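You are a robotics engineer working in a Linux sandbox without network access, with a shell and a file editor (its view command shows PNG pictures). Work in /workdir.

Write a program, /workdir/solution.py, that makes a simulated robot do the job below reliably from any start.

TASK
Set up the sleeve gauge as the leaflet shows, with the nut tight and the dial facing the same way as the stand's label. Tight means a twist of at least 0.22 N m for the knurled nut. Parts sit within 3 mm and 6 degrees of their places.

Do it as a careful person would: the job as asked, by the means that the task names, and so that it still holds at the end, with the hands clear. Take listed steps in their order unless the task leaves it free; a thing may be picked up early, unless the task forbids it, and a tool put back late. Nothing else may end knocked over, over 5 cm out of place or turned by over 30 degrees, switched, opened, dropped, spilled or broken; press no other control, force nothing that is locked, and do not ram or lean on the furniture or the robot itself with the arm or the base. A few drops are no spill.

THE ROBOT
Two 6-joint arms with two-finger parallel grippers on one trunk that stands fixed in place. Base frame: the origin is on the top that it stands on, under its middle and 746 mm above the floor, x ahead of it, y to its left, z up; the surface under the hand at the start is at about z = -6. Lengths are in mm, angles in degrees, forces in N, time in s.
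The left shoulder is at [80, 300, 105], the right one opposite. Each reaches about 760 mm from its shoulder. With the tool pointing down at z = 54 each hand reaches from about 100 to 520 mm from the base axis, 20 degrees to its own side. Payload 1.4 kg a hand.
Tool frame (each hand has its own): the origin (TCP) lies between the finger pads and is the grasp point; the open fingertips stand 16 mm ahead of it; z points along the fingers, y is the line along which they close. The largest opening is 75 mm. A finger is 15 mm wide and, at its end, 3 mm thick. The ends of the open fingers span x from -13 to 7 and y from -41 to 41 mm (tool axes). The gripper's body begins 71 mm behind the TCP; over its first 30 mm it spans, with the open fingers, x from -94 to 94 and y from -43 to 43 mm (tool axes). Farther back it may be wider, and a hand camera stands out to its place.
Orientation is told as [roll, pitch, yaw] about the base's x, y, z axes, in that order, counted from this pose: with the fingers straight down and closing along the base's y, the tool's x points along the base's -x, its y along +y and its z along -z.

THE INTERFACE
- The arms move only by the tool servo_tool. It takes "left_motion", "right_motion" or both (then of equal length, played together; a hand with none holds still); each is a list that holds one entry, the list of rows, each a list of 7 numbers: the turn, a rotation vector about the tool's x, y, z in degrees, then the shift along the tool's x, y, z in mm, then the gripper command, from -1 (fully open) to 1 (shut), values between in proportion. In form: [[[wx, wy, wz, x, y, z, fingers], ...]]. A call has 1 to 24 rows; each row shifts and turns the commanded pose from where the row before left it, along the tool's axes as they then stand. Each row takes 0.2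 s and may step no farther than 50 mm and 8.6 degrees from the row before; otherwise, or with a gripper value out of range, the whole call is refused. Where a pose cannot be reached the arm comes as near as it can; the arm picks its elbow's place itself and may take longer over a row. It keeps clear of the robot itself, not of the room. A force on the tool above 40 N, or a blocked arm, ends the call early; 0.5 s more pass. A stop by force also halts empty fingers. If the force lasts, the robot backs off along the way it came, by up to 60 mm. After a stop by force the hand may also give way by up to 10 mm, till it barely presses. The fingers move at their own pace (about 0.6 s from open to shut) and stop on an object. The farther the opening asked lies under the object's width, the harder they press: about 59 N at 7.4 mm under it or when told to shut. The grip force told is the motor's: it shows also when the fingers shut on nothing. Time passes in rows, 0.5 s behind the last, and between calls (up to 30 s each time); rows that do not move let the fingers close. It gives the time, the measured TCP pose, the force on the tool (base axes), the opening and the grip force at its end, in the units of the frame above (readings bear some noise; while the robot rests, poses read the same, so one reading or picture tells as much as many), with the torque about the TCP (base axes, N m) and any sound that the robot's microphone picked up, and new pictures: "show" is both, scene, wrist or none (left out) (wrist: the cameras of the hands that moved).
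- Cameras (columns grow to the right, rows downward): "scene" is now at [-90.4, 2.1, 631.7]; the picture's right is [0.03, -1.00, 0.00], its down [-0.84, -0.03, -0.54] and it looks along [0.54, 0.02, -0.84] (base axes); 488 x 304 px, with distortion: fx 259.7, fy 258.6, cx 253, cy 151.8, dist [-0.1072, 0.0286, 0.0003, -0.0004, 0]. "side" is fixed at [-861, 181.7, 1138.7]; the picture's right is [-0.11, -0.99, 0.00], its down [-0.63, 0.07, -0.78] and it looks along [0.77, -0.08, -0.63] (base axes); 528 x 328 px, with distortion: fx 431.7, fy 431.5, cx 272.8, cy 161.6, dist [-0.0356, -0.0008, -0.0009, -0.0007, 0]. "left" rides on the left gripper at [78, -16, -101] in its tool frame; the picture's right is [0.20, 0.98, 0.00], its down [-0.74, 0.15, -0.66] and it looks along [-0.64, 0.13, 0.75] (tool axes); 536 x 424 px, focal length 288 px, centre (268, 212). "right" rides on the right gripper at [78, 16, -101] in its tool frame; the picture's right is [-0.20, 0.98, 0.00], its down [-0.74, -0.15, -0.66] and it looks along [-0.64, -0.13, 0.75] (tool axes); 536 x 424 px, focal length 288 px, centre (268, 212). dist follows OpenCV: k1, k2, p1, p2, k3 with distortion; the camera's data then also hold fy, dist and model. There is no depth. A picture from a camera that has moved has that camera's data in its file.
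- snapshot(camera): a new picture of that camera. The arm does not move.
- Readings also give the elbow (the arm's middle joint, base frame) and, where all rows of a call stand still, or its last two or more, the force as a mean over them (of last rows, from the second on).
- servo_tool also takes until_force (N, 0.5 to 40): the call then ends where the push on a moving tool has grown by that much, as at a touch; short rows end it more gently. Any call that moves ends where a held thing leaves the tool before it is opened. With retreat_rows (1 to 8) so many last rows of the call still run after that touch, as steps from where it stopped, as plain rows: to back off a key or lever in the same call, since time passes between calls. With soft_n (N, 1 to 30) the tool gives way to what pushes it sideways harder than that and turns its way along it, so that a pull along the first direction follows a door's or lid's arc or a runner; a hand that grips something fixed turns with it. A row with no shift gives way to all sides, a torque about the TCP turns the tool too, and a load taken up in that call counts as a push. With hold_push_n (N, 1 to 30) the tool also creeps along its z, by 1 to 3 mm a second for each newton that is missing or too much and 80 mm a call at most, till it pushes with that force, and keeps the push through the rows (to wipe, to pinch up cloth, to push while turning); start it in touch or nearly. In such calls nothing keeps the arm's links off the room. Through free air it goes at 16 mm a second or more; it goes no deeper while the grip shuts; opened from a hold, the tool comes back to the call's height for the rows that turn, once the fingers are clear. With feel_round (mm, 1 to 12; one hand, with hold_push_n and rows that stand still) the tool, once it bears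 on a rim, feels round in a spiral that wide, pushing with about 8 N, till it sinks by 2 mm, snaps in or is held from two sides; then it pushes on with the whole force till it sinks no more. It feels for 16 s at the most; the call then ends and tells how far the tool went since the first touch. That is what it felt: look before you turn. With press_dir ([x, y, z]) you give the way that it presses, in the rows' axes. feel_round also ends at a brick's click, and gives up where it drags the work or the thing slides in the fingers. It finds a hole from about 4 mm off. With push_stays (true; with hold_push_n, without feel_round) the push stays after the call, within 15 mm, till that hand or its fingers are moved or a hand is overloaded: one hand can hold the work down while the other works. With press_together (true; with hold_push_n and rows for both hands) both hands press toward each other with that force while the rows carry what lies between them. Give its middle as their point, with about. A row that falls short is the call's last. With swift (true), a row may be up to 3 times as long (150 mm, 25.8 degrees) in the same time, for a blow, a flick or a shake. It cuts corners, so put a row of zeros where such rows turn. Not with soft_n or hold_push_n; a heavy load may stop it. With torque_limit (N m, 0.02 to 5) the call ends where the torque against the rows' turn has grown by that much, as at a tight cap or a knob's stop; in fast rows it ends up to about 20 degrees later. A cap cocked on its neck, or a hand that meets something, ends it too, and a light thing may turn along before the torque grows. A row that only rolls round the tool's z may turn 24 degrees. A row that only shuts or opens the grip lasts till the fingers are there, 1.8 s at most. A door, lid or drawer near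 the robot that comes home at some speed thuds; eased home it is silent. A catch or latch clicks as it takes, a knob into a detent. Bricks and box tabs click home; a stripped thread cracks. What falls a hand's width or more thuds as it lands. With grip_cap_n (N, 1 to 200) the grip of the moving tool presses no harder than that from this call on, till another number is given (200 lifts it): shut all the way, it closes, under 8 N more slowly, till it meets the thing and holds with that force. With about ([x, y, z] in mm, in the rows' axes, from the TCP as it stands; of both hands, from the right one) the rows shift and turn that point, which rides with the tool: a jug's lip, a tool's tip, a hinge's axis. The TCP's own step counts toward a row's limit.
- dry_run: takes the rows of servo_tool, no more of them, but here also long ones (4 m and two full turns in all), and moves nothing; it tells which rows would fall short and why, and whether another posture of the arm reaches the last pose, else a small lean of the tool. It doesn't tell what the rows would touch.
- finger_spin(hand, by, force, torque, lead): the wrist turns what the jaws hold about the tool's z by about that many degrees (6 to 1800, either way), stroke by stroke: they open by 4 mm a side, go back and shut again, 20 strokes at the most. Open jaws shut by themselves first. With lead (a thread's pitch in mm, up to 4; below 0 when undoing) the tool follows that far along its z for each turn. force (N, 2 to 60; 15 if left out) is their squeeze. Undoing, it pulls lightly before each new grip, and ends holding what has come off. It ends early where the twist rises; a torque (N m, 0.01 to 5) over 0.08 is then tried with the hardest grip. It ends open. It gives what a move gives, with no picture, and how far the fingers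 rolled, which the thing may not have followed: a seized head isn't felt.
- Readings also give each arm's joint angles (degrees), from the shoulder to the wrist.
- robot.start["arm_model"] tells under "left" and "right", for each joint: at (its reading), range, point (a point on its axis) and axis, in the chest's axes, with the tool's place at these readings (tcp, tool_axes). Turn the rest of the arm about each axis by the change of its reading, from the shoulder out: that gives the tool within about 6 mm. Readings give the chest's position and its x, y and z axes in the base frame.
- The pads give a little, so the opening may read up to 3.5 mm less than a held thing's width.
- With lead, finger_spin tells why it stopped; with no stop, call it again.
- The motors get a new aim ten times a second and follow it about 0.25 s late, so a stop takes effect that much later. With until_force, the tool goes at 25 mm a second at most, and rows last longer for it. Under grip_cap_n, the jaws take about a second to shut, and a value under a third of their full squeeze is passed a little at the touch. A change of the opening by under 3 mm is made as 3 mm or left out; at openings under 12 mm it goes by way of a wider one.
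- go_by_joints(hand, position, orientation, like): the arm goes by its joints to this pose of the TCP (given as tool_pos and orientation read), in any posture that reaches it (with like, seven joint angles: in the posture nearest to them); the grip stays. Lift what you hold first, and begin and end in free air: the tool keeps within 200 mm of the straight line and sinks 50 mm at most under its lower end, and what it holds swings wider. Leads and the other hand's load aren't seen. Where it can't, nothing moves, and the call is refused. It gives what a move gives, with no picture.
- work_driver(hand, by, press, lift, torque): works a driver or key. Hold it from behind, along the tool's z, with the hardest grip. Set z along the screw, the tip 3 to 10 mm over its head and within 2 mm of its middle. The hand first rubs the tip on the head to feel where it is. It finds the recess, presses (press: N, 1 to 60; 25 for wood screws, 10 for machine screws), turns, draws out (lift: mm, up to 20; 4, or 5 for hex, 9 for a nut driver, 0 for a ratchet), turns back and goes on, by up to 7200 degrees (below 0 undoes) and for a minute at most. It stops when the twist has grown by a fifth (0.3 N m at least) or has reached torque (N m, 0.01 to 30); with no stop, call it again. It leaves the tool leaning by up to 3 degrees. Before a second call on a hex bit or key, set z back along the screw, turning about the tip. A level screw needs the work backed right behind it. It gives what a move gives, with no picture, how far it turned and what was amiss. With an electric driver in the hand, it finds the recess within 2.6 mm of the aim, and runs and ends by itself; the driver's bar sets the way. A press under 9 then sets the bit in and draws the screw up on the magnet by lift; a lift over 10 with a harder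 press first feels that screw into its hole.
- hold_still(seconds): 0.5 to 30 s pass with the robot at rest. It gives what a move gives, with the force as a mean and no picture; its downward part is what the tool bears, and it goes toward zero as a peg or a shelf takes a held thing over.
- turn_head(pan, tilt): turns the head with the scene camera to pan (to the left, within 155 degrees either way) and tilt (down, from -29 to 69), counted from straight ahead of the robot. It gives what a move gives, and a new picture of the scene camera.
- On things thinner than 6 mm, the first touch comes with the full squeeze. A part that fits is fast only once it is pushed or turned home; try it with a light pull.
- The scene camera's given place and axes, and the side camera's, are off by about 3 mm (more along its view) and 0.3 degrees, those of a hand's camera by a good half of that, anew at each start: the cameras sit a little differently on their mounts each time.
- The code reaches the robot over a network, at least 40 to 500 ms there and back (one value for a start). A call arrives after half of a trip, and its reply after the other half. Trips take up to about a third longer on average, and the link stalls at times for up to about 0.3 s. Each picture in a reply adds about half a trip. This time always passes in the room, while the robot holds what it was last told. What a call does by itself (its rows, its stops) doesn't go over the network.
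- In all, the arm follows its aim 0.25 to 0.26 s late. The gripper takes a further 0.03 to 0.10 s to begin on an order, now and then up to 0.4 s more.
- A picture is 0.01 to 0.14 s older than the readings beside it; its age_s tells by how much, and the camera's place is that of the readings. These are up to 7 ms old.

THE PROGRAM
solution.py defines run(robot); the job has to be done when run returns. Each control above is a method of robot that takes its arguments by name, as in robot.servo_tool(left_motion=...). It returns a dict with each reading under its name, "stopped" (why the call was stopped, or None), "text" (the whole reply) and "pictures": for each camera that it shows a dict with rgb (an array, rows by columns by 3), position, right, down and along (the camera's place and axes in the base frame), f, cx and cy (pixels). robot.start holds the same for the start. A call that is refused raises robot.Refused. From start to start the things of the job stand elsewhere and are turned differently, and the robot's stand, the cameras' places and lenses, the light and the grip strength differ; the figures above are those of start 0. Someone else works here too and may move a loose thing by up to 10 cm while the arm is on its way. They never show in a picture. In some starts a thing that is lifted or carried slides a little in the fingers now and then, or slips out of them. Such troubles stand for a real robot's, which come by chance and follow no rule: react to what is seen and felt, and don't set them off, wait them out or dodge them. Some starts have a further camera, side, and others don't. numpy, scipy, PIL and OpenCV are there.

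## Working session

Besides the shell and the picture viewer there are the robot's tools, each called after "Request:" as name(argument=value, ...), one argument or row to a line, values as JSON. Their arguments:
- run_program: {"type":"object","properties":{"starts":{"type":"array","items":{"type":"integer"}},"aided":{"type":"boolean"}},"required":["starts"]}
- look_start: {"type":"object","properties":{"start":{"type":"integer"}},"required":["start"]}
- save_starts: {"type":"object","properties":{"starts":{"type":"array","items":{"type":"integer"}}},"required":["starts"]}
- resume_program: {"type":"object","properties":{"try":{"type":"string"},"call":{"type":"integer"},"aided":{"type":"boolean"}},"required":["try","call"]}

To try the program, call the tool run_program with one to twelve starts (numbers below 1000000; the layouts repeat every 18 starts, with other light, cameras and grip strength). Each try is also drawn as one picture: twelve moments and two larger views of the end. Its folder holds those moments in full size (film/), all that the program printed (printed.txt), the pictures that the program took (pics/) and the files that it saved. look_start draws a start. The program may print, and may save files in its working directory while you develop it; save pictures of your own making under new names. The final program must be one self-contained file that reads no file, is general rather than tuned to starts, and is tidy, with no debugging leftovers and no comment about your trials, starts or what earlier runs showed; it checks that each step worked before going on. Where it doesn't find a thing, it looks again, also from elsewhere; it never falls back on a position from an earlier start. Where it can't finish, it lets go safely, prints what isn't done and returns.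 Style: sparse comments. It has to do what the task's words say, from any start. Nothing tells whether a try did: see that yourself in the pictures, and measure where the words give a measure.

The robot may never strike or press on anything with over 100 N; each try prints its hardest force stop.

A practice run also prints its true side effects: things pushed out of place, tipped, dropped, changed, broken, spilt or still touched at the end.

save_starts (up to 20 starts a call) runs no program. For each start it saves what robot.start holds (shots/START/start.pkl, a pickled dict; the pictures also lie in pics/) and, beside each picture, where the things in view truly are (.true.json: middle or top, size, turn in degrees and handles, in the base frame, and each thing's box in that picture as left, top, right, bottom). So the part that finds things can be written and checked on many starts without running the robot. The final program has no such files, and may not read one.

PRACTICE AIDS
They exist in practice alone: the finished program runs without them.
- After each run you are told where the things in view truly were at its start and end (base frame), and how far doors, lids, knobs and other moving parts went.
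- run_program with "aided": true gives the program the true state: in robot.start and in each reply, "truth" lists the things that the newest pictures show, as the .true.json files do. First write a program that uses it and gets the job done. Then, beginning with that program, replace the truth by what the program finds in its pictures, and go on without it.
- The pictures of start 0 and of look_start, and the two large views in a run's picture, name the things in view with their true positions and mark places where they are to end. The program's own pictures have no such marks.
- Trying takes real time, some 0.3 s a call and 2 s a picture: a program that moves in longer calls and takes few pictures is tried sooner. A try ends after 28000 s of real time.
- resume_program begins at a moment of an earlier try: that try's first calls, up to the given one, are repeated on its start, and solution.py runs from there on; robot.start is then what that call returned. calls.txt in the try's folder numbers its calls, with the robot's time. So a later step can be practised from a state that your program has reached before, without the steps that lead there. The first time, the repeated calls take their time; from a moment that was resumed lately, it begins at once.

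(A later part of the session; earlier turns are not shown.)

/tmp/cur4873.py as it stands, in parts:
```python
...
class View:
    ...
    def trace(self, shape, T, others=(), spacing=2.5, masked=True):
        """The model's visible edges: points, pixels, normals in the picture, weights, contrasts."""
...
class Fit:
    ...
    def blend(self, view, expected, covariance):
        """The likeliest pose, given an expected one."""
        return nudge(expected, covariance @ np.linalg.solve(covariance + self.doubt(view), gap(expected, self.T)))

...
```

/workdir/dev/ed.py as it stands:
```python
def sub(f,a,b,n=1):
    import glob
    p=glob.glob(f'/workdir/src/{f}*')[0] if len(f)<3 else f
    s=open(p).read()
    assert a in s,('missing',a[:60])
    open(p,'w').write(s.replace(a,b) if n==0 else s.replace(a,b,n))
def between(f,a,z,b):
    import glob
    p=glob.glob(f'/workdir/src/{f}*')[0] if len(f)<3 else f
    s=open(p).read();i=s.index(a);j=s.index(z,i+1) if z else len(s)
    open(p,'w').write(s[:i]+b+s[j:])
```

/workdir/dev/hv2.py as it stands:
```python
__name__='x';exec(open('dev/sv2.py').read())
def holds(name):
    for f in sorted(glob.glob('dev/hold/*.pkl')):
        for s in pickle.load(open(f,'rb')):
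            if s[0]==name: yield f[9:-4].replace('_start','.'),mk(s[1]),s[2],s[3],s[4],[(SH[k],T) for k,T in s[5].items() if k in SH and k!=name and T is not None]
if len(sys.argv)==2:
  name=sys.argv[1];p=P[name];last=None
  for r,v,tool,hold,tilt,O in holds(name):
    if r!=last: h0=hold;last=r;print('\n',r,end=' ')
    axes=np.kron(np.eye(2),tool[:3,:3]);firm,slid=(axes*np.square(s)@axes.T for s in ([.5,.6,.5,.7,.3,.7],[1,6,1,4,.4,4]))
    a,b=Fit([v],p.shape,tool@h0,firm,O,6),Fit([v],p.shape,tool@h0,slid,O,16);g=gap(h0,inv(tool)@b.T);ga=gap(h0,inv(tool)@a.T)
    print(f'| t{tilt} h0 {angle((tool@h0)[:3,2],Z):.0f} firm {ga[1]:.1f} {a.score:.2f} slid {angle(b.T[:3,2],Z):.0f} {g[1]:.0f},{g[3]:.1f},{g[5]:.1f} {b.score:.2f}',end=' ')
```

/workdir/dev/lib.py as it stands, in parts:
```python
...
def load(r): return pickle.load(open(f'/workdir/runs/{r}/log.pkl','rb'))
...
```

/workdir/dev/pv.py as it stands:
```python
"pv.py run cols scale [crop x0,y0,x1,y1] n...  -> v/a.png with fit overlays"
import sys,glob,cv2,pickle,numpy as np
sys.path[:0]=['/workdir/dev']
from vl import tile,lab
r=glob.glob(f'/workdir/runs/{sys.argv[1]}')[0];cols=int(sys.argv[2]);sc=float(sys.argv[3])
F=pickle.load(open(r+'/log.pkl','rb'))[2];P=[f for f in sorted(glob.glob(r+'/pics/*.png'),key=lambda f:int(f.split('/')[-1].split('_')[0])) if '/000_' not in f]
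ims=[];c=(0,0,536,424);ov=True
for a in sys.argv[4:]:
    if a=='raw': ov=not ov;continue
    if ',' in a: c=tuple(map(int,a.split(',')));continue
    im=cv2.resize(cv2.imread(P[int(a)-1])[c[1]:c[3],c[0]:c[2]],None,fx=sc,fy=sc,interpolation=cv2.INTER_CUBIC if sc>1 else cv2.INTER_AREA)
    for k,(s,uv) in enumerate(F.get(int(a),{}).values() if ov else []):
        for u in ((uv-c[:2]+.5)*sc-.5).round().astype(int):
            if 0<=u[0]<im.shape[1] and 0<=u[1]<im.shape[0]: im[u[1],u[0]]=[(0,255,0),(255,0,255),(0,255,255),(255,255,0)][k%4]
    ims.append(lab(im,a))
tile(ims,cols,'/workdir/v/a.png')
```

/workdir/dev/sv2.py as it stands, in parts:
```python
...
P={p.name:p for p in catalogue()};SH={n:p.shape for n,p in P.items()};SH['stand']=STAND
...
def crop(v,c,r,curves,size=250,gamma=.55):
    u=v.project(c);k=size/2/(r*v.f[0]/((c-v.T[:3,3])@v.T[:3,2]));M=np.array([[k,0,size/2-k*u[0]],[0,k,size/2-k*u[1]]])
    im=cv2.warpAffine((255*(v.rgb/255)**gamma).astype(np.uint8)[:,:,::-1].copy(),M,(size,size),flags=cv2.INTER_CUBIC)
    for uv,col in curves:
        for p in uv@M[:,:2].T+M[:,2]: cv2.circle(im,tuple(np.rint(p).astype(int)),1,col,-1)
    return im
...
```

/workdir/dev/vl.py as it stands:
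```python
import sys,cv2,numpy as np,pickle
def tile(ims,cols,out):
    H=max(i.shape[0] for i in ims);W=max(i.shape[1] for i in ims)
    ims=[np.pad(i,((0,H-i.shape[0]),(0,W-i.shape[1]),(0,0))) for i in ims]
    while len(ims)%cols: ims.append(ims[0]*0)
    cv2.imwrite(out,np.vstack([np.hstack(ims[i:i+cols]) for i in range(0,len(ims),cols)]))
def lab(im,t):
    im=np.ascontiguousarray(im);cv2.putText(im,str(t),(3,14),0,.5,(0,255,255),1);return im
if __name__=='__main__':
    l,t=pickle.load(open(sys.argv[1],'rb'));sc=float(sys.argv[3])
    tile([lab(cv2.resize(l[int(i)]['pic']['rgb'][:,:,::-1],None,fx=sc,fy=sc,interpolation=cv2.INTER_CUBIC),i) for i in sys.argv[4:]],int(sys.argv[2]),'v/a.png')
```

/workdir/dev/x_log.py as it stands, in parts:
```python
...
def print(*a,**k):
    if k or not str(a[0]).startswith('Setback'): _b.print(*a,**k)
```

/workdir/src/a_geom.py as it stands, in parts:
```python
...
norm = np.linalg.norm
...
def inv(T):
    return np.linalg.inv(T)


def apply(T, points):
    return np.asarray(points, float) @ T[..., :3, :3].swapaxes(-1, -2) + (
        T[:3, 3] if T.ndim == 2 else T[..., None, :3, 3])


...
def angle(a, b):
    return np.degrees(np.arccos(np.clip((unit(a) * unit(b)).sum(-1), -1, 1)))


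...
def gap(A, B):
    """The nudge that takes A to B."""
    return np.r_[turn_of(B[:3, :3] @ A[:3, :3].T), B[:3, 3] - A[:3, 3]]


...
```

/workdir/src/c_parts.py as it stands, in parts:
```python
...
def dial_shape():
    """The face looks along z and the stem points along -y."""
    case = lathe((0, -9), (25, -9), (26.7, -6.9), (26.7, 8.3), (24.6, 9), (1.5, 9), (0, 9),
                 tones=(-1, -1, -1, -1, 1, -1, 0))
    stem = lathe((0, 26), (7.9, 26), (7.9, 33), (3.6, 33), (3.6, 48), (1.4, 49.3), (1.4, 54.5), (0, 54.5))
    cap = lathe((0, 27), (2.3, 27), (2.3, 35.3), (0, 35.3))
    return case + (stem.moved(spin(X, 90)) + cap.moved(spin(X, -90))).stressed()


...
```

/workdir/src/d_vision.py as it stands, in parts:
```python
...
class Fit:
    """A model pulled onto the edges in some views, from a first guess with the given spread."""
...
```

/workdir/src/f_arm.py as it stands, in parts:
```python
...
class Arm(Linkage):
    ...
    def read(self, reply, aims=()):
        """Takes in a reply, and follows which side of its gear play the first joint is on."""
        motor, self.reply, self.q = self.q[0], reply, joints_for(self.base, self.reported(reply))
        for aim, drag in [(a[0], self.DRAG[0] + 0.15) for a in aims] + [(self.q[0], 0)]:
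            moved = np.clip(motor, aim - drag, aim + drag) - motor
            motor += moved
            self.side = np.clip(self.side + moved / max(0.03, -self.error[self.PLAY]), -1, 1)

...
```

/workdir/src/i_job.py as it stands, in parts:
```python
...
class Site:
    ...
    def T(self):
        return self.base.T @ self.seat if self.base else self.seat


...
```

View /workdir/v/a.png

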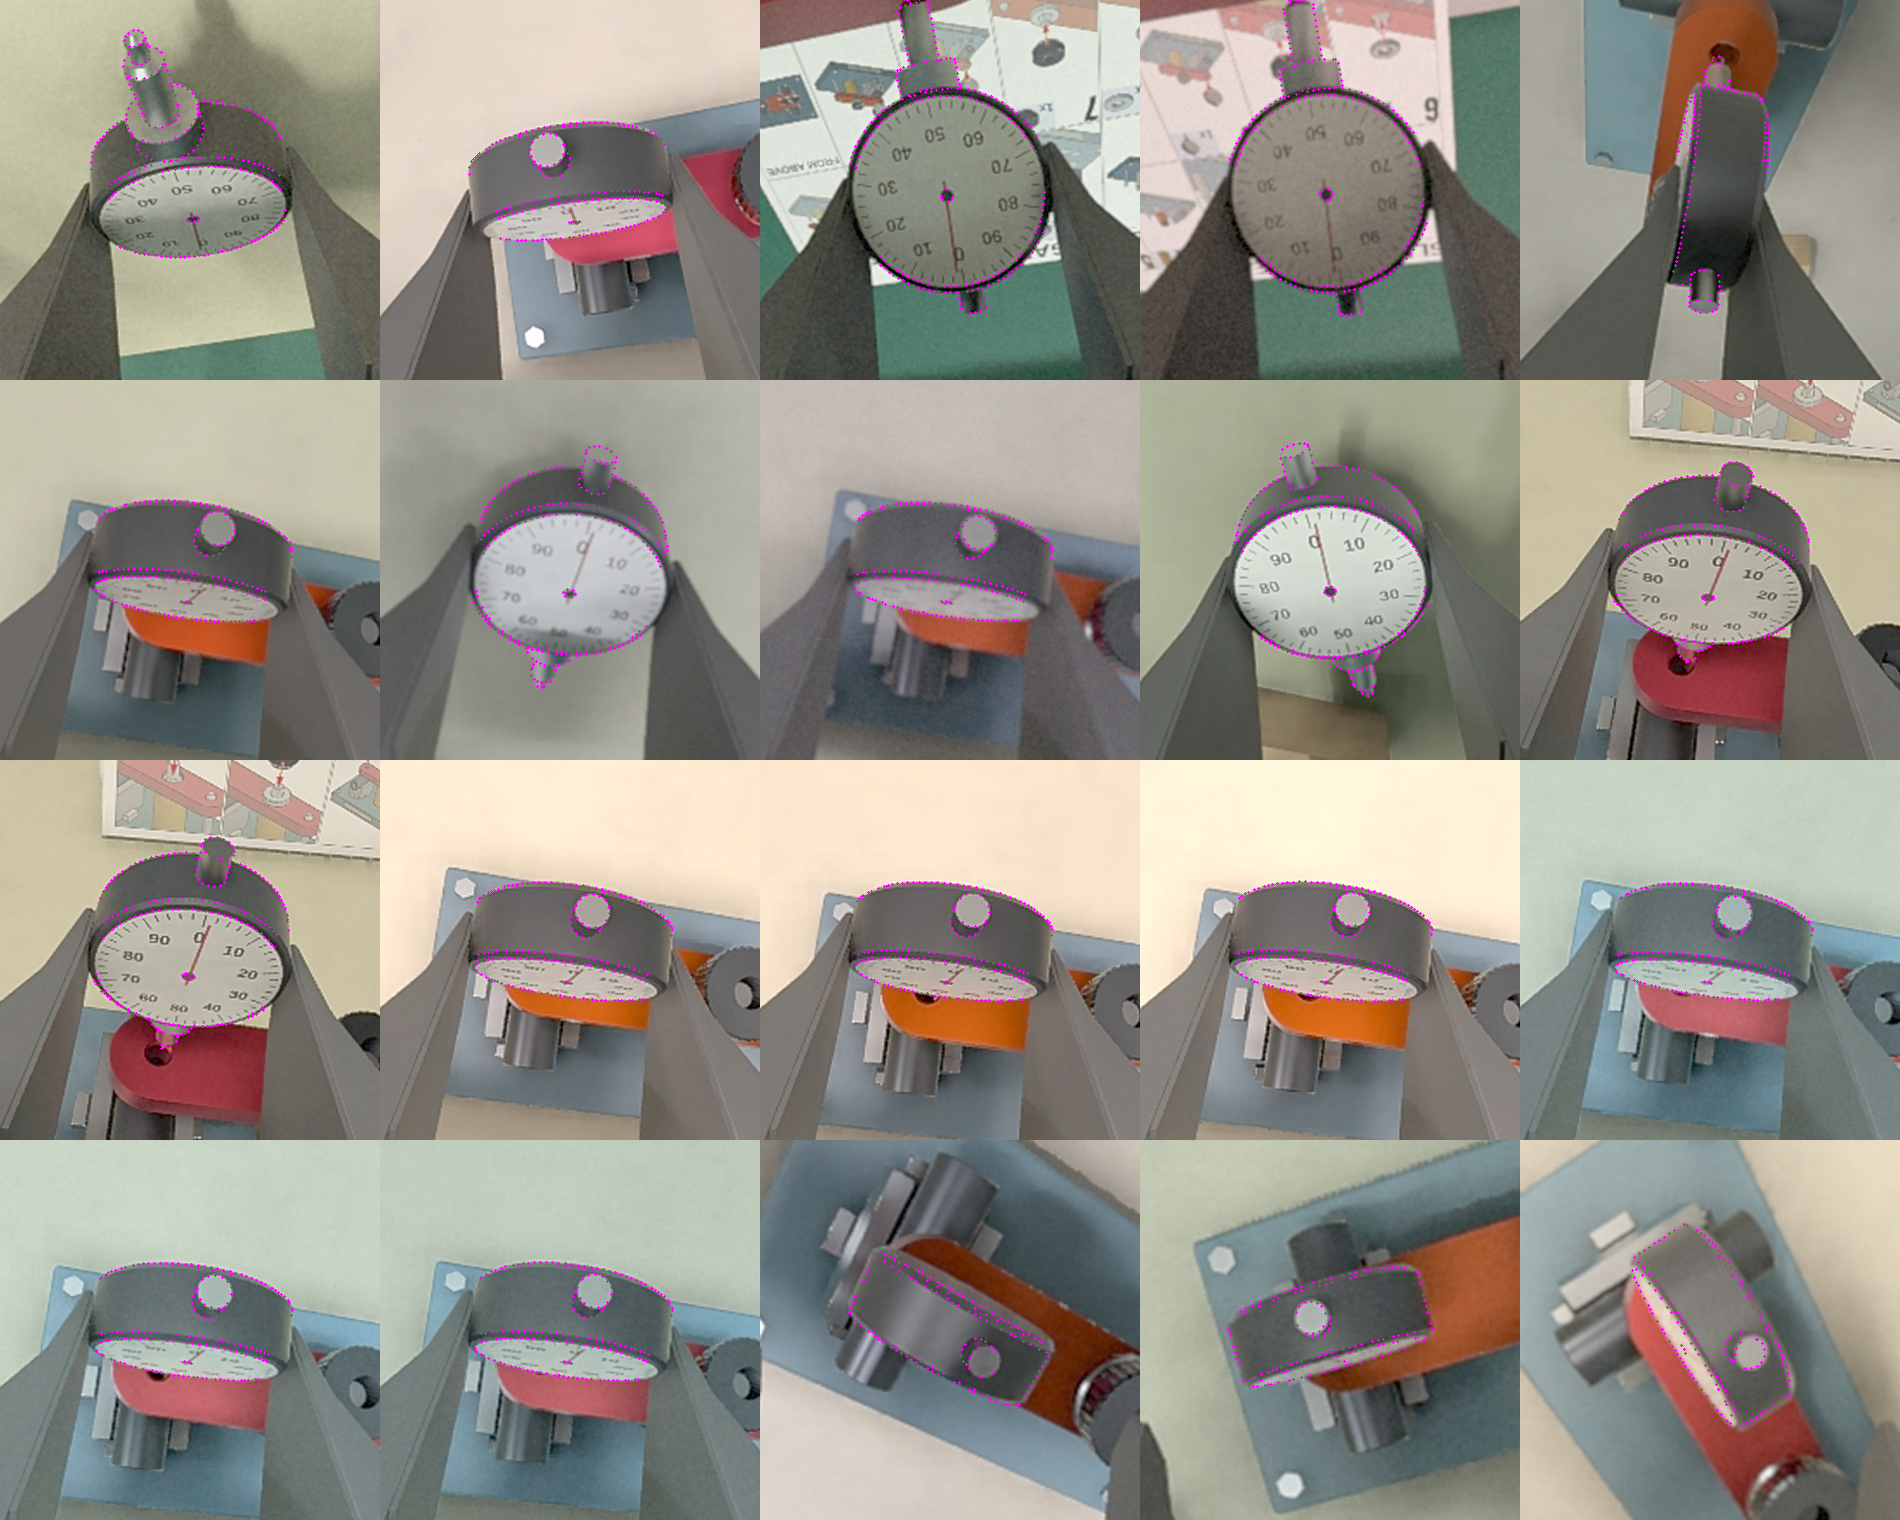

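```bash
cd /workdir && export OMP_NUM_THREADS=1; python - <<'E'
import sys;sys.path.insert(0,'dev')
from ed import *
sub('c',"(0, -9), (25, -9), (26.7, -6.9), (26.7, 8.3), (24.6, 9)","(0, -9), (24.7, -9), (26.6, -7.7), (26.6, 8), (24.56, 9)")
sub('c',"(0, 26), (7.9, 26), (7.9, 33), (3.6, 33), (3.6, 48), (1.4, 49.3), (1.4, 54.5), (0, 54.5)","(0, 26), (7.8, 26), (7.8, 33), (3.86, 33), (3.86, 47.5), (1.86, 48.8), (1.86, 53.6), (0, 55)")
sub('c',"(0, 27), (2.3, 27), (2.3, 35.3), (0, 35.3)","(0, 27), (3.5, 27), (3.5, 34.9), (0, 34.9)")
E
cat > dev/dl2.py <<'E'
import sys;sys.argv=['x'];sys.path.insert(0,'dev')
exec(open('dev/hv2.py').read())
p=P['dial'];last=None
for r,v,tool,hold,tilt,O in holds('dial'):
    if r!=last or norm(gap(h0,hold))>8: h0=h=hold;last=r;print('\n',r,end=' ')
    axes=np.kron(np.eye(2),tool[:3,:3]);firm,slid=(axes*np.square(s)@axes.T for s in ([.5,.9,.5,.7,.3,.7],[3,3,3,2,.4,2]))
    a,b=Fit([v],p.shape,tool@h,firm,O,6),Fit([v],p.shape,tool@h0,slid,O,8)
    h=inv(tool)@a.blend(v,tool@h,firm)
    foot=[0,-48,0];d=apply(inv(b.T),apply(tool@h,foot))-foot;d2=apply(inv(b.T),apply(tool@hold,foot))-foot
    print(f'| t{tilt} free {angle(b.T[:3,1],Z):.1f} {b.score:.2f} foot new {d[0]:.1f},{d[2]:.1f} old {d2[0]:.1f},{d2[2]:.1f}',end=' ')
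E
python dev/dl2.py | cut -c1-230
```

```text
 024.12 | t91 free 90.6 0.51 foot new 0.1,-0.3 old 0.3,-0.6 
 024.12 | t2 free 2.4 0.71 foot new 0.1,-0.8 old -0.4,-1.3 | t1 free 1.2 0.70 foot new -0.0,-0.1 old -0.1,-0.5 
 024.16 | t90 free 89.8 0.46 foot new -0.0,-0.3 old -0.1,-0.5 
 024.16 | t2 free 2.4 0.71 foot new 0.7,-0.0 old 1.1,-0.5 | t1 free 1.5 0.71 foot new 0.4,-0.0 old 1.2,-0.0 
 024.17 | t3 free 3.2 0.68 foot new -0.1,-0.1 old -1.3,-0.7 | t2 free 1.7 0.66 foot new -0.0,0.3 old -0.2,0.2 | t3 free 3.0 0.65 foot new 0.1,-0.9 old 0.0,-1.2 | t1 free 1.0 0.69 foot new 0.0,-0.2 old -0.0,-0.9 
 024.5 | t90 free 90.6 0.53 foot new 0.4,-0.7 old 1.3,-1.3 
 024.5 | t1 free 1.8 0.60 foot new 0.1,-0.8 old 0.2,-1.2 | t2 free 2.0 0.60 foot new 0.0,-0.1 old -0.1,-0.4 
 024.8 | t2 free 2.1 0.58 foot new 1.2,-0.1 old 1.4,1.0 | t2 free 2.7 0.61 foot new 1.2,-0.1 old 1.9,-0.2 
 024.8 | t0 free 0.5 0.51 foot new -0.5,-0.1 old -1.7,-0.8 | t1 free 0.7 0.47 foot new -0.5,0.0 old -0.4,-0.1 
 024.9 | t91 free 90.9 0.52 foot new -0.1,0.2 old -0.3,0.5 
 024.9 | t91 free 91.0 0.56 foot new -0.1,-0.2 old -0.4,-0.3 
 024.9 | t2 free 2.3 0.67 foot new 0.5,-0.0 old 0.6,-0.2 | t1 free 1.1 0.70 foot new 0.3,-0.0 old 0.1,-0.2 
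 025.18 | t88 free 88.8 0.52 foot new -0.3,-0.2 old -0.6,-0.2 
 025.18 | t1 free 1.8 0.67 foot new 0.1,-1.0 old -0.2,-1.6 | t1 free 1.0 0.67 foot new 0.1,-0.8 old 0.3,-1.7 
 025.19 | t88 free 88.9 0.47 foot new 0.0,-0.3 old 0.1,-0.6 
 025.19 | t2 free 2.7 0.62 foot new -0.4,-0.2 old -0.7,-3.0 | t1 free 1.6 0.64 foot new -0.3,0.0 old -1.0,-0.3 
 025.20 | t91 free 91.5 0.41 foot new -0.3,-0.7 old -0.7,-0.8 
 025.20 | t1 free 2.1 0.59 foot new 0.4,-0.1 old 0.6,-0.1 | t1 free 1.1 0.62 foot new 0.3,-0.1 old 0.8,-0.3 
 025.21 | t1 free 1.6 0.66 foot new 0.3,0.4 old 0.4,-0.4 | t0 free 0.8 0.68 foot new 0.2,0.3 old 0.8,0.2 
 025.22 | t90 free 90.4 0.54 foot new -0.3,-0.7 old -1.3,-1.2 
 025.22 | t2 free 2.4 0.56 foot new -0.8,-0.2 old -1.0,-1.9 | t2 free 1.8 0.60 foot new -0.8,-0.1 old -1.1,-0.4 
 025.24 | t2 free 2.3 0.62 foot new -0.1,0.2 old -0.5,0.4 | t1 free 1.1 0.60 foot new -0.1,0.1 old -0.9,-0.0 | t0 free 0.2 0.60 foot new 0.0,-0.0 old -0.7,-1.4 | t2 free 1.9 0.63 foot new 0.0,-0.0 old -0.7,-0.5 | t1 free 1.5 0.62 
 029.45 | t89 free 89.6 0.50 foot new -0.0,-0.3 old 0.1,-0.6 
 029.45 | t2 free 2.6 0.69 foot new -0.9,-0.1 old -1.3,-1.4 | t2 free 1.4 0.74 foot new -0.6,-0.0 old -1.4,-0.1 | t1 free 1.3 0.75 foot new -0.4,-0.0 old -1.5,-0.2 | t2 free 1.7 0.75 foot new -0.3,-0.0 old -1.6,-0.0 | t2 free 1.9 
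 029.46 | t90 free 89.8 0.55 foot new 0.1,-0.4 old 1.1,-0.2 
 029.46 | t2 free 2.3 0.65 foot new -0.6,-0.0 old -0.8,-1.2 | t1 free 1.4 0.71 foot new -0.3,-0.0 old -1.0,-0.2 | t2 free 1.4 0.71 foot new -0.1,-0.1 old -1.0,-0.2 | t2 free 2.6 0.69 foot new -0.2,-0.0 old -1.3,-0.0 | t2 free 1.3 
```

```bash
cd /workdir && export OMP_NUM_THREADS=1; cat > dev/dl3.py <<'E'
import sys;sys.argv=['x'];sys.path.insert(0,'dev')
exec(open('dev/hv2.py').read())
rows=[]
for name,rad in (('vee block',45),('spacer',36),('washer',22),('nut',25)):
    H=list(holds(name));p=P[name];ims=[]
    for r,v,tool,hold,tilt,O in H[1::len(H)//5][:5]:
        T=Fit([v],p.shape,tool@hold,[2,2,2,1,1,1],O,6).T
        ims.append(crop(v,T[:3,3],rad,[(v.trace(p.shape,T,(),4)[1],(255,0,255))],340))
    rows.append(np.hstack(ims))
cv2.imwrite('v/a.png',np.vstack(rows))
E
python dev/dl3.py
```

```text
(no output)
```

View /workdir/v/a.png

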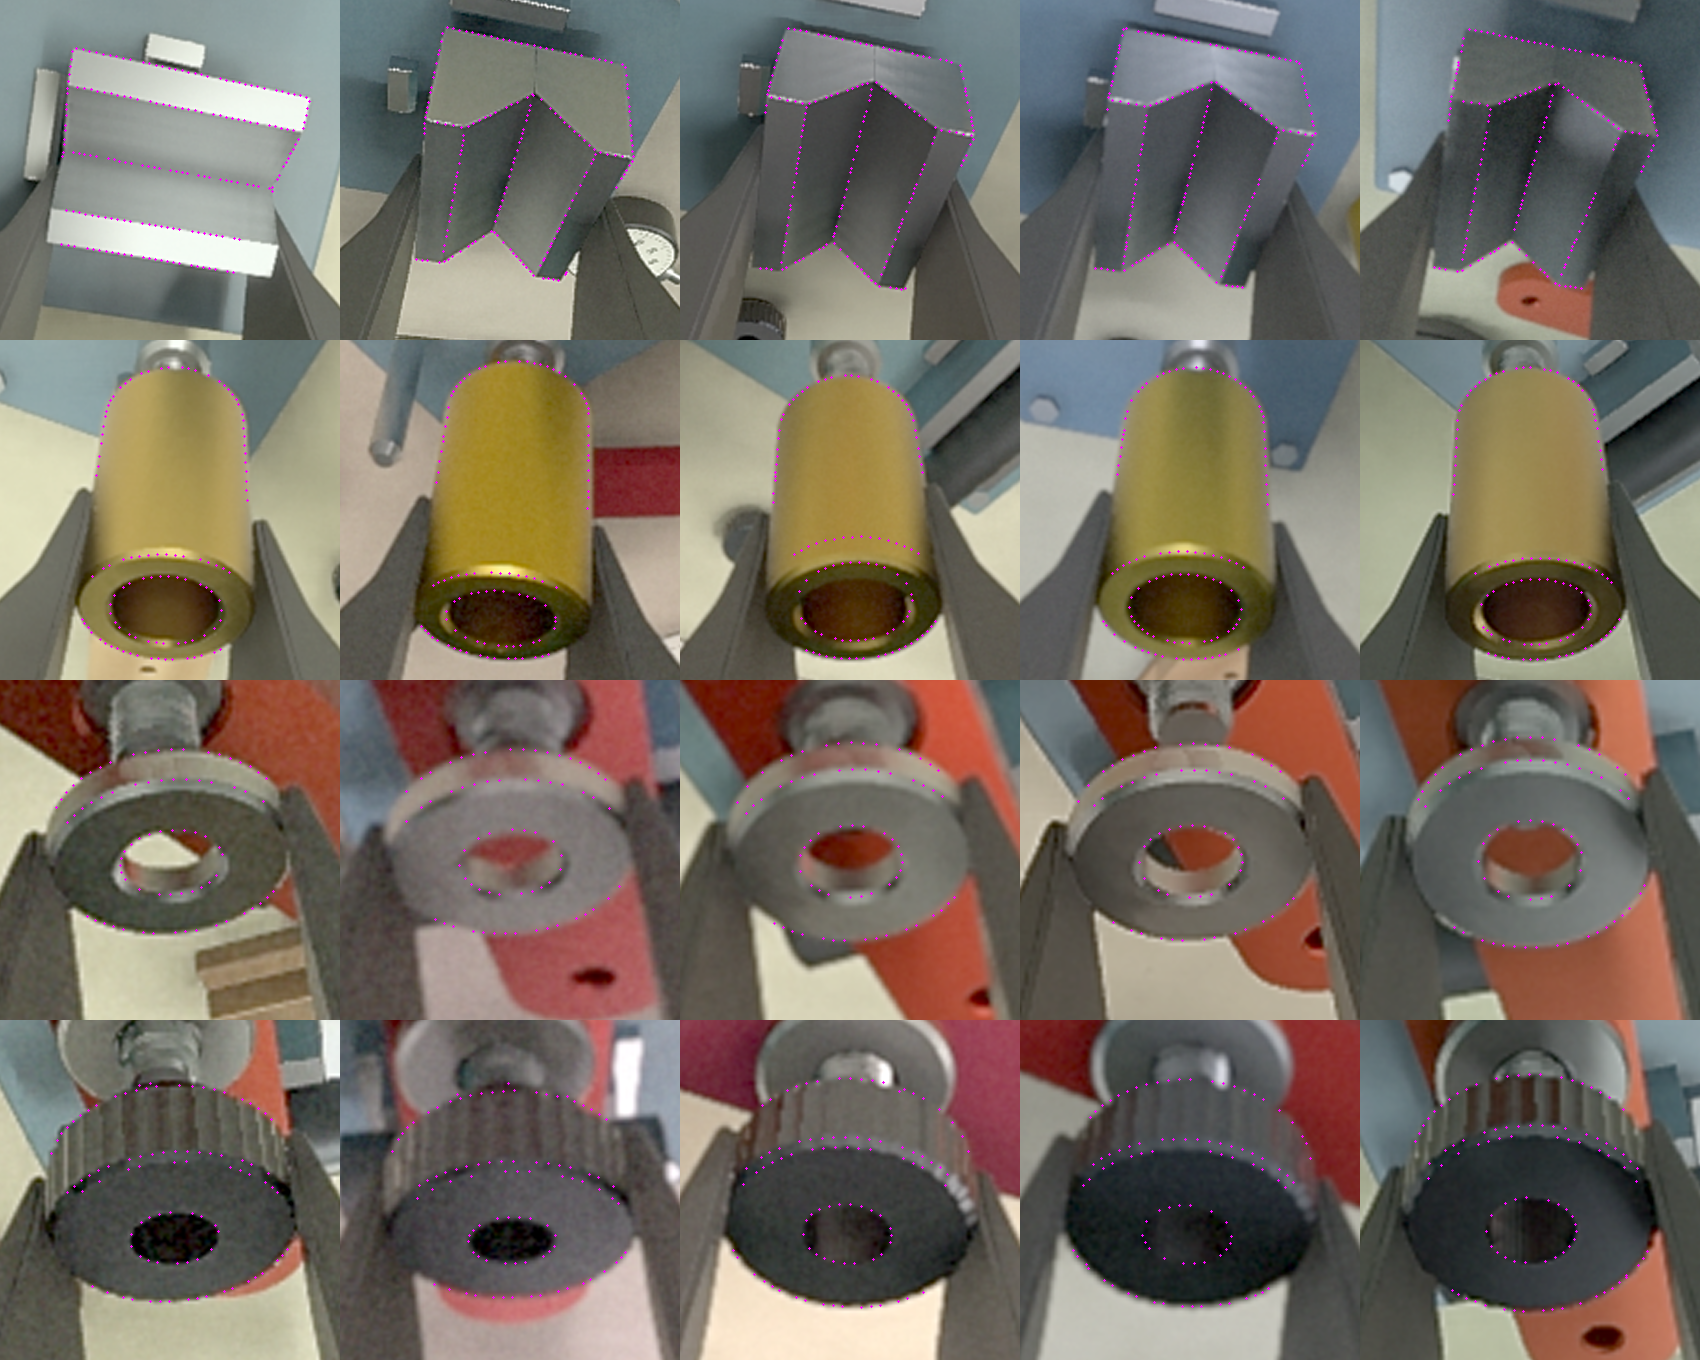

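```bash
cd /workdir && for r in runs/02[4-9]_start*; do grep -B1 BLOCKED $r/notes.txt | grep lowered | awk -v r=$(basename $r) '{print r,$3,$4,$5}'; done | grep -v dial; dev/n 029_start43 | sed -n '/== spacer/,$p' | head -30; ls runs/029_start43/ runs/029_start43/film; cat src/h_scene.py
```

```text
026_start25 vee block 5.8
026_start25 vee block 5.9
027_start25 washer 13.7 [
028_start36 spacer 65.5 [
028_start40 spacer 3.6 [0.5
028_start40 spacer 5.8 [-0.8
028_start40 spacer 67.3 [
[199/38] == spacer
[205/40] plan spacer right grasp 5 site 1 cost 5.7 pick 0.4 put 1.3
[217/41] sight spacer 0.66 n170 [-0.1 0.1 0.1 7.3 1.8 -0.5] 
[219/42] sight spacer 0.66 n185 [0 0.4 -0.3 3.7 1.6 -1.8] 
[222/42] grasp miss [-0.4 0.5 0.3 -0.2 0.3 -0.7] tilt 17.0
[223/42] width 32.6
[227/42] STOP stopped in row 8 (right hand): the held thing left the tool; the commanded pose is now the measured one
[227/42] SETBACK the right arm stopped in row 8 (right hand): the held thing left the tool; the commanded pose is now the measured one
[238/44] sight stand 0.50 n304 [-0.1 0.4 0.1 -0.9 -0.4 -0.4] 
[238/44] sight stand 0.50 n707 [-0.1 0.2 -0.2 0.9 -1.1 0.] 
[238/44] seated spacer 0.03 n155 [0.1 4.1 4.2 0.] 0.04 [0.6 1.5 -0.1 0.2 1.4 4.7]
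[248/47] askew spacer [335.3 66.5 58.9] [0.1 1 0.1] 0.24409768799313786 (np.float64(0.09083489684156383), np.float64(0.3027829894718794))
[262/51] SETBACK the spacer cannot be taken where it lies
[271/53] SETBACK the spacer cannot be taken where it lies
[280/55] SETBACK the spacer cannot be taken where it lies
[289/57] SETBACK the spacer cannot be taken where it lies
[298/59] SETBACK the spacer cannot be taken where it lies
[307/61] SETBACK the spacer cannot be taken where it lies
[316/63] SETBACK the spacer cannot be taken where it lies
[325/65] SETBACK the spacer cannot be taken where it lies
[334/67] SETBACK the spacer cannot be taken where it lies
[341/67] cpu 85
runs/029_start43/:
calls.txt
film
film.png
log.pkl
notes.txt
pics
printed.txt
solution.py

runs/029_start43/film:
00_0s.png
01_28s.png
02_53s.png
03_85s.png
04_113s.png
05_145s.png
06_185s.png
07_232s.png
08_287s.png
09_355s.png
10_444s.png
11_543s.png


# --------------------------------------------------------------- the scene

SURVEY = np.array([[10, -20, 10, -11, -20, 55], [-45, -5, -10, -6, -5, 70], [-63, -20, 15, -11, -10, 70],
                   [-63, -20, 20, -11, 45, -105], [-35, -5, 5, -11, 30, -105], [-10, 0, 0, -6, 30, -110],
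                   [-5, -10, 25, -26, 35, -105]], float)
TABLE = np.moveaxis(np.mgrid[-90:810:3, -720:720:3, 0:1][..., 0], 0, 2).astype(np.float32)
OVER = spin(Y, 180)


def ramp(value, low, high):
    return np.clip((value - low) / (high - low), 0, 1)


def likeness(colour, hues):
    """How much brightness, redness and yellowness (logarithms, against the table) look like a material."""
    bright, red, yellow = np.moveaxis(hues, -1, 0)
    warm = red + yellow
    black = ramp(bright, -0.4, -0.9) * ramp(warm, 0.25, 0.05)
    return {'blue': lambda: ramp(warm, -0.3, -0.5) * ramp(yellow, -0.05, -0.2),
            'red': lambda: ramp(red, 0.4, 0.7),
            'wood': lambda: ramp(warm, 0.15, 0.35) * ramp(red, 0.6, 0.4),
            'brass': lambda: ramp(yellow, 0.2, 0.6) * ramp(red, 0.6, 0.4),
            'black': lambda: np.maximum(black, 0.5 * ramp(warm, -0.1, -0.25)),
            'dial': lambda: np.maximum(black, ramp(warm, -0.03, -0.12) * ramp(bright, -0.3, 0.1)),
            'steel': lambda: ramp(warm, -0.04, -0.18),
            'table': lambda: ramp(np.hypot(red, yellow), 0.14, 0.07)}[colour]()


class HandView(View):
    def __init__(self, arm):
        super().__init__(arm.picture())
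        self.arm, self.q, self.side = arm, arm.q, arm.side
        self.cover([apply(inv(arm.camera), solid) for solid in hand_solids(arm.width)], 3)
        self.place()

    def place(self):
        self.T = self.arm.frames(self.q, self.side)[-1] @ self.arm.camera

    def hues(self):
        r, g, b = np.moveaxis(np.log(cv2.GaussianBlur(self.rgb, (0, 0), 1) + 10), 2, 0)
        return np.dstack([g - float(np.percentile(g[self.clear > 0], 70)), r - g, g - b])

    def looks_like(self, colour, points):
        uv = self.project(points)
        return likeness(colour, sample(self.hues, uv) - self.arm.table_hue), self.shows(uv)

    def worth(self, points, others=()):
        """How well the view shows these points."""
        seen = self.shows(self.project(points))
        for shape, T in others:
            seen[seen] = ~shape.hides(apply(inv(T), points[seen]), apply(inv(T), self.T[:3, 3]))
        return seen.mean() ** 2 * 300 / norm(points.mean(0) - self.T[:3, 3])


class Scene:
    """What is known of the table, and the looking that keeps it up to date."""

    def __init__(self, robot):
        self.robot = robot
        self.arms = [Arm(robot, hand) for hand in ('left', 'right')]
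        self.calibration = Calibration(self.arms)
        self.parts = catalogue()
        self.vee, self.sleeve, self.spacer, self.beam, self.washer, self.nut, self.dial = self.parts
        self.stand, self.leaflet = Thing('stand', STAND, 'blue'), Thing('leaflet', LEAFLET, None)
        self.holder, self.rest = Thing('dial holder', HOLDER, 'wood'), Thing('sleeve rest', REST, 'wood')
        self.stand.rests = [up(PLATE)]
        for part in self.parts:
            part.base = self.beam if part is self.dial else self.stand
        self.things = [self.stand, self.leaflet, self.holder, self.rest, *self.parts]
        self.views, self.fitted, self.bare = [], [], None
        self.feet = Shape([], MAST + [apply(arm.base @ up(-100), solid) for arm in self.arms
                                      for solid in (tube(0, 52, 0, 145) + box(0, 0, 84, 204, 0, 8)).solids])
        unknown = box(350, 0, 700, 1400, 0, 100) + box(750, 0, 560, 1400, 0, 268) + box(750, 0, 660, 1400, 0, 170)
        guarded = [box(*arm.base[:2, 3], 72, 192, 0, 56).solids[0] for arm in self.arms] + [MAST[0] * [1, 1.1, 1.1] + X * 8]
        self.body = Room(self.feet.solids + guarded, margin=GUARD)
        self.fixed = Room(unknown.solids, within=self.body)

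    def other(self, arm):
        return self.arms[arm is self.arms[0]]

    def others(self, *but):
        poses = {thing: thing.T for thing in self.things} | {a.load: a.tool @ a.hold for a in self.arms if a.load}
        return [(thing.shape, T) for thing, T in poses.items() if T is not None and thing not in but]

    def room(self, arm, *but):
        """What one arm has to keep clear of while the other one is parked."""
        loose = self.others(self.leaflet, self.stand, arm.load, *but)
        centres, radii = self.other(arm).balls(self.other(arm).berth, 75, (1, 2, 3))
        return Room([apply(T, solid) for shape, T in loose for solid in shape.solids], (centres, radii + 2 * GUARD), self.fixed)

    def move(self, arm, q):
        arm.follow(self.room(arm).route(arm, q))

    def park(self, arm):
        if not arm.parked:
            self.move(arm, arm.berth)
            arm.regain()

    def inspect(self, point, distance, count, arms=None, earlier=(), axis=None):
        """Pictures of a point from different sides."""
        views, rooms = [], {arm: self.room(arm) for arm in arms or self.arms}
        for _ in range(count):
            eyes = [view.T for view in (*earlier, *views)]
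            options = [(*room.vantage(arm, point, distance, eyes, axis), arm) for arm, room in rooms.items()]
            _, q, arm = min(options, key=lambda option: option[0] + option[2].parked)
            if q is not None:
                self.park(self.other(arm))
                self.move(arm, q)
                arm.grip(75)
                views.append(self.look(arm))
        return views

    def look(self, arm):
        self.views = self.views[-15:] + [HandView(arm)]
        return self.views[-1]

    def recalibrate(self, rounds=2):
        self.calibration.solve(rounds)
        for view in self.views:
            view.place()

    def best_views(self, views, thing, centre, count):
        points = np.vstack([circle(r * thing.radius, 8) for r in (0.4, 0.9)]) + centre
        blocks = [(self.feet, np.eye(4))] + [(LEAFLET, self.leaflet.T)] * (self.leaflet.T is not None)
        worth = np.array([view.worth(points, blocks) for view in views])
        return [views[i] for i in np.argsort(-worth)[:count] if worth[i] > max(0.08, 0.3 * worth.max())]

    def chart(self, views, colour, height):
        """A map of the table that tells where the views show this material."""
        found, shown = 0, 0.3
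        for view in views:
            like, seen = view.looks_like(colour, TABLE + Z * height)
            weight = seen * (400 / norm(TABLE - view.T[:3, 3], axis=2)) ** 2
            found, shown = found + like * weight, shown + weight
        return (found / shown).astype(np.float32)

    def taken(self, *but):
        """A map of the table that tells where known things stand."""
        mask = np.zeros(TABLE.shape[:2], np.uint8)
        for shape, T in self.others(*but) + [(self.feet, np.eye(4))]:
            for solid in shape.solids:
                cells = np.rint((apply(T, solid) - TABLE[0, 0]) / 3).astype(np.int32)
                cv2.fillConvexPoly(mask, cv2.convexHull(cells[:, [1, 0]].copy()), 1)
        return cv2.dilate(mask, np.ones((5, 5))) > 0

    def blobs(self, views, thing, count):
        """Likely places for a thing, by its colour."""
        size = np.ptp(apply(thing.rests[0], thing.shape.corners), axis=0)
        chart = self.chart(views, thing.colour, min(0.7 * size[2], 25))
        taken, blur = self.taken(thing, self.rest), np.sqrt(size[0] * size[1]) / 10
        chart[taken] = 0
        chart = (cv2.GaussianBlur(chart, (0, 0), blur) - cv2.GaussianBlur(chart, (0, 0), 2.5 * blur)) * ~taken
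        peaks = (chart == ndimage.maximum_filter(chart, 15)) & (chart > 0.04)
        return TABLE[peaks][np.argsort(-chart[peaks])[:count]].astype(float)

    def judge(self, views, thing, T, spread):
        """Fits a thing in each view by itself; gives a score for edges and colour, and the fits."""
        others = [(shape, at) for shape, at in self.others(thing) if norm((at - T)[:3, 3]) < 220]
        fits = [Fit([view], thing.shape, T, spread, others) for view in views]
        counts = np.array([fit.count for fit in fits]) + 1e-6
        likes = [view.looks_like(thing.colour, apply(fit.T, thing.inside)) for view, fit in zip(views, fits)]
        colour = sum(like @ seen for like, seen in likes) / (sum(seen.sum() for _, seen in likes) + 1)
        edges = counts @ [fit.score for fit in fits] / max(counts.sum(), 40)
        return edges * min(1, 0.3 + 1.5 * colour), list(zip(views, fits)), edges, colour

    def locate(self, views, thing, places, rests, radius=18, spread=(1, 1, 4, 4, 4, 3)):
        """The best score, pose and fits for a thing lying in one of these ways near one of these places."""
        guesses = []
        for place in places:
            near = self.best_views(views, thing, place + Z * 15, 4)
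            for k, rest in enumerate(rests * bool(near)):
                usual = 1 if k == 0 else 0.85
                found = search(near[:3], thing.shape, flat(place, thing.headings(rest)) @ rest, radius, count=2)
                guesses += [(match * usual, usual, T, near) for match, T in found]
        best = (0, None, [])
        for match, usual, T, near in sorted(guesses, key=lambda g: -g[0])[:5]:
            fit = Fit(near, thing.shape, T, [0.01, 0.01, 5, 5, 5, 0.01], self.others(thing))
            score, fits, edges, colour = self.judge(near, thing, fit.T, spread)
            score *= usual * min(1, 0.5 + fit.score)
            note('   ', thing.name, fit.T[:3, 3].round(), f'{heading(fit.T[:3, 0]):.0f} match {match:.2f} joint {fit.score:.2f} edges {edges:.2f} colour {colour:.2f} n {len(near)} = {score:.2f}')
            best = max(best, (score, fit.T, fits), key=lambda b: b[0])
        return best

    def adopt(self, thing, T, fits):
        thing.T, thing.level = T, True
        for view, fit in fits:
            if fit.score > 0.33 and fit.count > 30:
                self.calibration.add(view, thing.mark, fit)
        self.recalibrate(3)
        if thing is self.sleeve and abs(T[2, 3] - thing.rests[0][2, 3]) < 1:
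            self.rest.T = flat(thing.T[:3, 3] * [1, 1, 0], heading(thing.T[:3, 2]) + 90)

    def find_stand(self, arm):
        """The arm is not calibrated yet, so each view is searched by itself."""
        stand, spread = self.stand, [3, 3, 4, 12, 12, 12]
        views = [view for view in self.views if view.arm is arm]
        places = self.blobs(self.views, stand, 3) if stand.T is None else [stand.T[:3, 3] * [1, 1, 0]]
        for place in places:
            found = 0
            for view in self.best_views(views, stand, place, 5):
                yaws = every(5) if stand.T is None else heading(stand.T[:3, 0]) + np.arange(-8, 9, 4)
                guesses = search([view], STAND, flat(place + Z * PLATE, yaws), 56, 4)
                fit = max((Fit([view], STAND, T, spread, reach=12) for _, T in guesses), key=lambda f: f.score)
                note('    stand', arm.hand, fit.T[:3, 3].round(), f'{heading(fit.T[:3, 0]):.0f} match {guesses[0][0]:.2f} {fit.score:.2f}', fit.count)
                if fit.score > 0.36 and fit.count > 120:
                    if stand.T is None:
                        stand.T = flat(np.r_[fit.T[:2, 3], PLATE], heading(fit.T[:3, 0]))
                    self.calibration.add(view, stand.mark, fit)
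                    self.recalibrate(6)
                    found, place = found + 1, stand.T[:3, 3] * [1, 1, 0]
            if found:
                return True
        return False

    def find_leaflet(self):
        """Its printed face is the one large patch that is full of edges."""
        across, along = np.mgrid[-1.2:1.3:0.3, -0.12:1.13:0.248].reshape(2, -1)
        points = np.outer(across, X * 210) + np.outer(along, [0, 162, 262]) - Y * 96
        sign = np.where((abs(across) < 1) & (abs(along - 0.5) < 0.5), 1, -0.7)
        places = np.mgrid[420:860:20, -460:470:24, 0:1].reshape(3, -1).T
        poses = flat(places[:, None], np.arange(-170, -9, 8)).reshape(-1, 4, 4)
        points, score = apply(poses, points), 0
        for view in self.views:
            busy = cv2.blur((np.hypot(view.du, view.dv)[..., 0] > 4 + view.grain) * view.clear * np.float32(1), (21, 21))
            uv = view.project(points)
            score = score + ((np.minimum(sample(busy, uv), 0.3) - 0.15) * view.shows(uv)) @ sign
        T = poses[score.argmax()]
        views = [view for view in self.views if len(view.trace(LEAFLET, T)[0]) > 30]
        if views:
            T = search(views, LEAFLET, T @ spin(Z, np.arange(-12, 13, 2)), 48, 4)[0][1]
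            fit = Fit(views, LEAFLET, T, [0.01, 0.01, 2, 8, 8, 0.01])
            note('    leaflet', score.max(), fit.score, gap(poses[score.argmax()], fit.T))
            self.leaflet.T = fit.T

    def sweep(self):
        """Pictures of the whole table."""
        views = []
        for arm in self.arms:
            self.park(self.other(arm))
            for q in SURVEY * [arm.out, 1, 1, 1, arm.out, arm.out]:
                self.move(arm, q)
                views.append(self.look(arm))
            uvs = [(view, view.project(TABLE[70:200:3, 110:370:3])) for view in views[-len(SURVEY):]]
            arm.table_hue = np.median(np.vstack([sample(v.hues, uv)[v.shows(uv)] for v, uv in uvs]), 0) * [0, 1, 1]
        return views

    def survey(self):
        for arm in self.arms:
            if arm.reply is self.robot.start:
                arm.check_mount(arm.reply['pictures'][arm.hand])
                arm.follow([np.r_[arm.q[0], PARK[1:]], arm.berth])
                arm.regain()
        views = self.sweep()
        for arm in self.arms:
            self.find_stand(arm)
        self.find_leaflet()
        if self.stand.T is None:
            raise Setback('the stand is not in sight')
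        self.bare = self.chart(views, 'table', 0) > 0.3
        for thing in (self.beam, self.holder, self.spacer, self.sleeve, self.dial, self.vee, self.nut):
            score, T, fits = self.locate(views, thing, self.blobs(views, thing, 4), thing.rests[:2])
            if score > 0.3:
                self.adopt(thing, T, fits)
        solids = STAND.moved(self.stand.T).solids
        if self.leaflet.T is not None:
            solids += (LEAFLET + box(0, 336, 1600, 400, 0, 600)).moved(self.leaflet.T).solids
        self.fixed = Room(solids, within=self.body)
        for arm in self.arms[::-1]:
            for view in self.inspect(apply(self.stand.T, Z * 20), 230, 3, [arm]):
                self.sight(view, self.stand, 3)
        return True

    def sight(self, view, thing, doubt=1.0):
        """Measures a thing afresh where it is expected; gives its pose as this view has it."""
        spread, others = np.array([0.3, 0.3, 2, 3, 3, 1.2]) * doubt, self.others(thing)
        fits = [Fit([view], thing.shape, thing.T, spread * scale, others, reach) for scale, reach in ((0.4, 5), (1, 12))]
        if max(fit.score for fit in fits) < 0.36:
            for _, T in search([view], thing.shape, [thing.T], 20, 2):
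                fits.append(Fit([view], thing.shape, T, spread * 2, others, 12))
                fits[-1].score -= 0.06
        fit = max(fits, key=lambda f: f.score)
        note('    sight', thing.name, f'{fit.score:.2f} n{fit.count}', gap(thing.T, fit.T), 'WIDE' * (fits.index(fit) > 1))
        if fit.score < 0.25 or fit.count < 25:
            return None
        if not thing.level:
            return fit.blend(view, thing.T, np.eye(6))
        local = inv(view.T) @ fit.T
        self.calibration.add(view, thing.mark, fit)
        self.recalibrate()
        fit.T = view.T @ local
        miss = gap(thing.T, fit.T)
        surprise = miss @ np.linalg.solve(fit.doubt(view) + Calibration.NOISE, miss)
        return fit.blend(view, thing.T, max(3, surprise / 6) * Calibration.NOISE)

    def leads(self, part):
        """Places where a part may be: where it was last, then what ever wider looks suggest."""
        if part is self.washer and part.T is None and self.holder.T is not None:
            part.T = self.holder.T @ shift(40, 0, 25)
        if part.T is not None:
            last = part.T[:3, 3]
            yield last, not part.level
            views = self.inspect(last, 360, 2)
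            score, T, _ = self.locate(views, part, self.blobs(views, part, 6), part.rests)
            if score > 0.2:
                yield T[:3, 3], False
        views = self.sweep()
        places = self.blobs(views, part, 8)
        score, T, _ = self.locate(views, part, places, part.rests)
        if score > 0.2:
            yield T[:3, 3], False
        for place in places[:4]:
            yield place + Z * 20, True

    def vacant(self, part, T):
        """Whether there is room for a part among the other things."""
        points = apply(T, 0.9 * part.shape.corners)
        return np.any([shape.holds(apply(inv(at), points)) for shape, at in self.others(part, self.leaflet)], 0).mean() < 0.35

    def locate_askew(self, views, part, place):
        """As locate, for a part that may lean in any way."""
        rng = np.random.default_rng(0)
        poses = pose(Rotation.from_quat(rng.normal(size=(300 if part.round else 2500, 4))).as_matrix(), place)
        poses = list(poses) + [part.T] * (part.T is not None)
        for radius, step, count, scatter in ((20, 4, 14, 7), (8, 4, 6, 3), (4, 2, 4, 0)):
            found = [T for _, T in search(views, part.shape, poses, radius, step, count, level=False)]
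            poses = found + [nudge(T, np.r_[d, 0, 0, 0]) for T in found for d in rng.normal(size=(60, 3)) * scatter]
        fit = max((Fit(views, part.shape, T, [5] * 6, self.others(part)) for T in found),
                  key=lambda f: f.score * self.vacant(part, f.T))
        note('    askew', part.name, fit.T[:3, 3], fit.T[:3, 2], fit.score, self.judge(views, part, fit.T, [2] * 6)[::2])
        return self.judge(views, part, fit.T, [2] * 6)[0] * self.vacant(part, fit.T), fit.T

    def vote(self, view, part, T):
        """From 2 where a view shows the nut or the dial to lie like this, to -2 where it is turned over."""
        facing = unit((view.T - T)[:3, 3]) @ T[:3, 2]
        if part is self.nut:
            scores = [max(Fit([view], part.shape, side @ up(h), [0.5, 0.5, 0.5, 3, 3, 3], self.others(part), 6).score
                          for h in (-3, 0, 3)) for side in (T, T @ OVER)]
            return np.clip((scores[0] - scores[1]) / 0.05, -2, 2) * (abs(facing) < 0.93)
        uv = view.project(apply(T, np.vstack([circle(r, 30, 9 * np.sign(facing)) for r in (12, 15, 18, 21)])))
        uv = uv[view.shows(uv)]
        if abs(facing) < 0.45 or len(uv) < 40:
            return 0
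        grey = np.log(cv2.GaussianBlur(view.rgb.mean(2), (0, 0), 0.7) + 25)
        ink = np.percentile(sample(cv2.morphologyEx(grey, cv2.MORPH_BLACKHAT, np.ones((7, 7))), uv), 85)
        white = np.median(sample(view.hues, uv)[:, 0])
        return 2 * np.sign(facing) * (ramp(ink, 0.015, 0.065) + ramp(white, -1.1, -0.6) - 1)

    def turned_over(self, views, part, T):
        """The nut and the dial look much the same from both sides, so this looks again while in doubt."""
        if part not in (self.nut, self.dial):
            return False
        votes = [self.vote(view, part, T) for view in views]
        for _ in range(3):
            if abs(sum(votes)) < 2.5:
                more = self.inspect(T[:3, 3], 170, 1, earlier=views, axis=T[:3, 2])
                views, votes = views + more, votes + [self.vote(view, part, T) for view in more]
        note('    votes', part.name, np.array(votes))
        return sum(votes) < 0

    def find(self, part):
        """Makes sure of a part's pose by a close look from two sides."""
        for place, askew in self.leads(part):
            views = self.inspect(place, 210, 2)
            rests = part.rests
            if part.T is not None and part.level:
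                rests = [shift(*-part.T[:2, 3], 0) @ part.T] + rests
            score, T, fits = self.locate(views, part, [place * [1, 1, 0]], rests, 24)
            if askew:
                tilted_score, tilted = self.locate_askew(views + self.inspect(place, 260, 1, earlier=views), part, place)
                if tilted_score > max(0.42, score + 0.08):
                    part.T, part.level = tilted, False
                    if self.turned_over(views, part, tilted):
                        part.T = Fit(views, part.shape, tilted @ OVER, [3] * 6, self.others(part)).T
                    return True
            if score > 0.38:
                part.T = T
                if self.turned_over(views, part, T):
                    T = T @ OVER
                    fits = self.judge(views, part, T, (1, 1, 4, 4, 4, 3))[1]
                self.adopt(part, T, fits)
                return True
        raise Setback(f'the {part.name} is not in sight')
```

```bash
cd /workdir && export OMP_NUM_THREADS=1; python dev/pv.py 029_start43 3 1.1 48 50 51; python - <<'E'
import pickle
L=pickle.load(open('runs/029_start43/log.pkl','rb'))[0]
for i in (225,226,227,228,229,232,238,262):
    print(i,[(x['name'][:8],x.get('centre'),x.get('yaw'),x.get('tilt')) for x in L[i-1][2].get('truth',[]) if 'spacer' in x['name'] or i==262])
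E
```

```text
225 [('brass sp', [476.0, -90.0, 68.0], -10.0, 1)]
226 [('brass sp', [476.0, -90.0, 68.0], -10.0, 1)]
227 [('brass sp', [438.0, -8.0, 14.0], 75.0, 90)]
228 [('brass sp', [438.0, -8.0, 14.0], 75.0, 90)]
229 [('brass sp', [438.0, -8.0, 14.0], 75.0, 90)]
232 [('brass sp', [438.0, -8.0, 14.0], 75.0, 90)]
238 [('brass sp', [438.0, -8.0, 14.0], 75.0, 90)]
262 [('vee bloc', [331.0, 121.0, 34.0], 76.0, 0), ('test sle', [331.0, 121.0, 52.0], -104.0, 90), ('brass sp', [438.0, -8.0, 14.0], 75.0, 90), ('gauge ar', [212.0, -171.0, 3.0], 63.0, 0), ('thick wa', [289.0, -247.0, 22.0], -115.0, 0), ('dial gau', [77.0, -138.0, 6.0], -81.0, 90), ('knurled ', [407.0, -155.0, 6.0], 62.0, 0), ('dial hol', [306.0, -210.0, 12.0], -115.0, 0), ('leaflet', [661.0, -61.0, 130.0], -108.0, 0), ('sleeve r', [409.0, 381.0, 8.0], -67.0, 0)]
```

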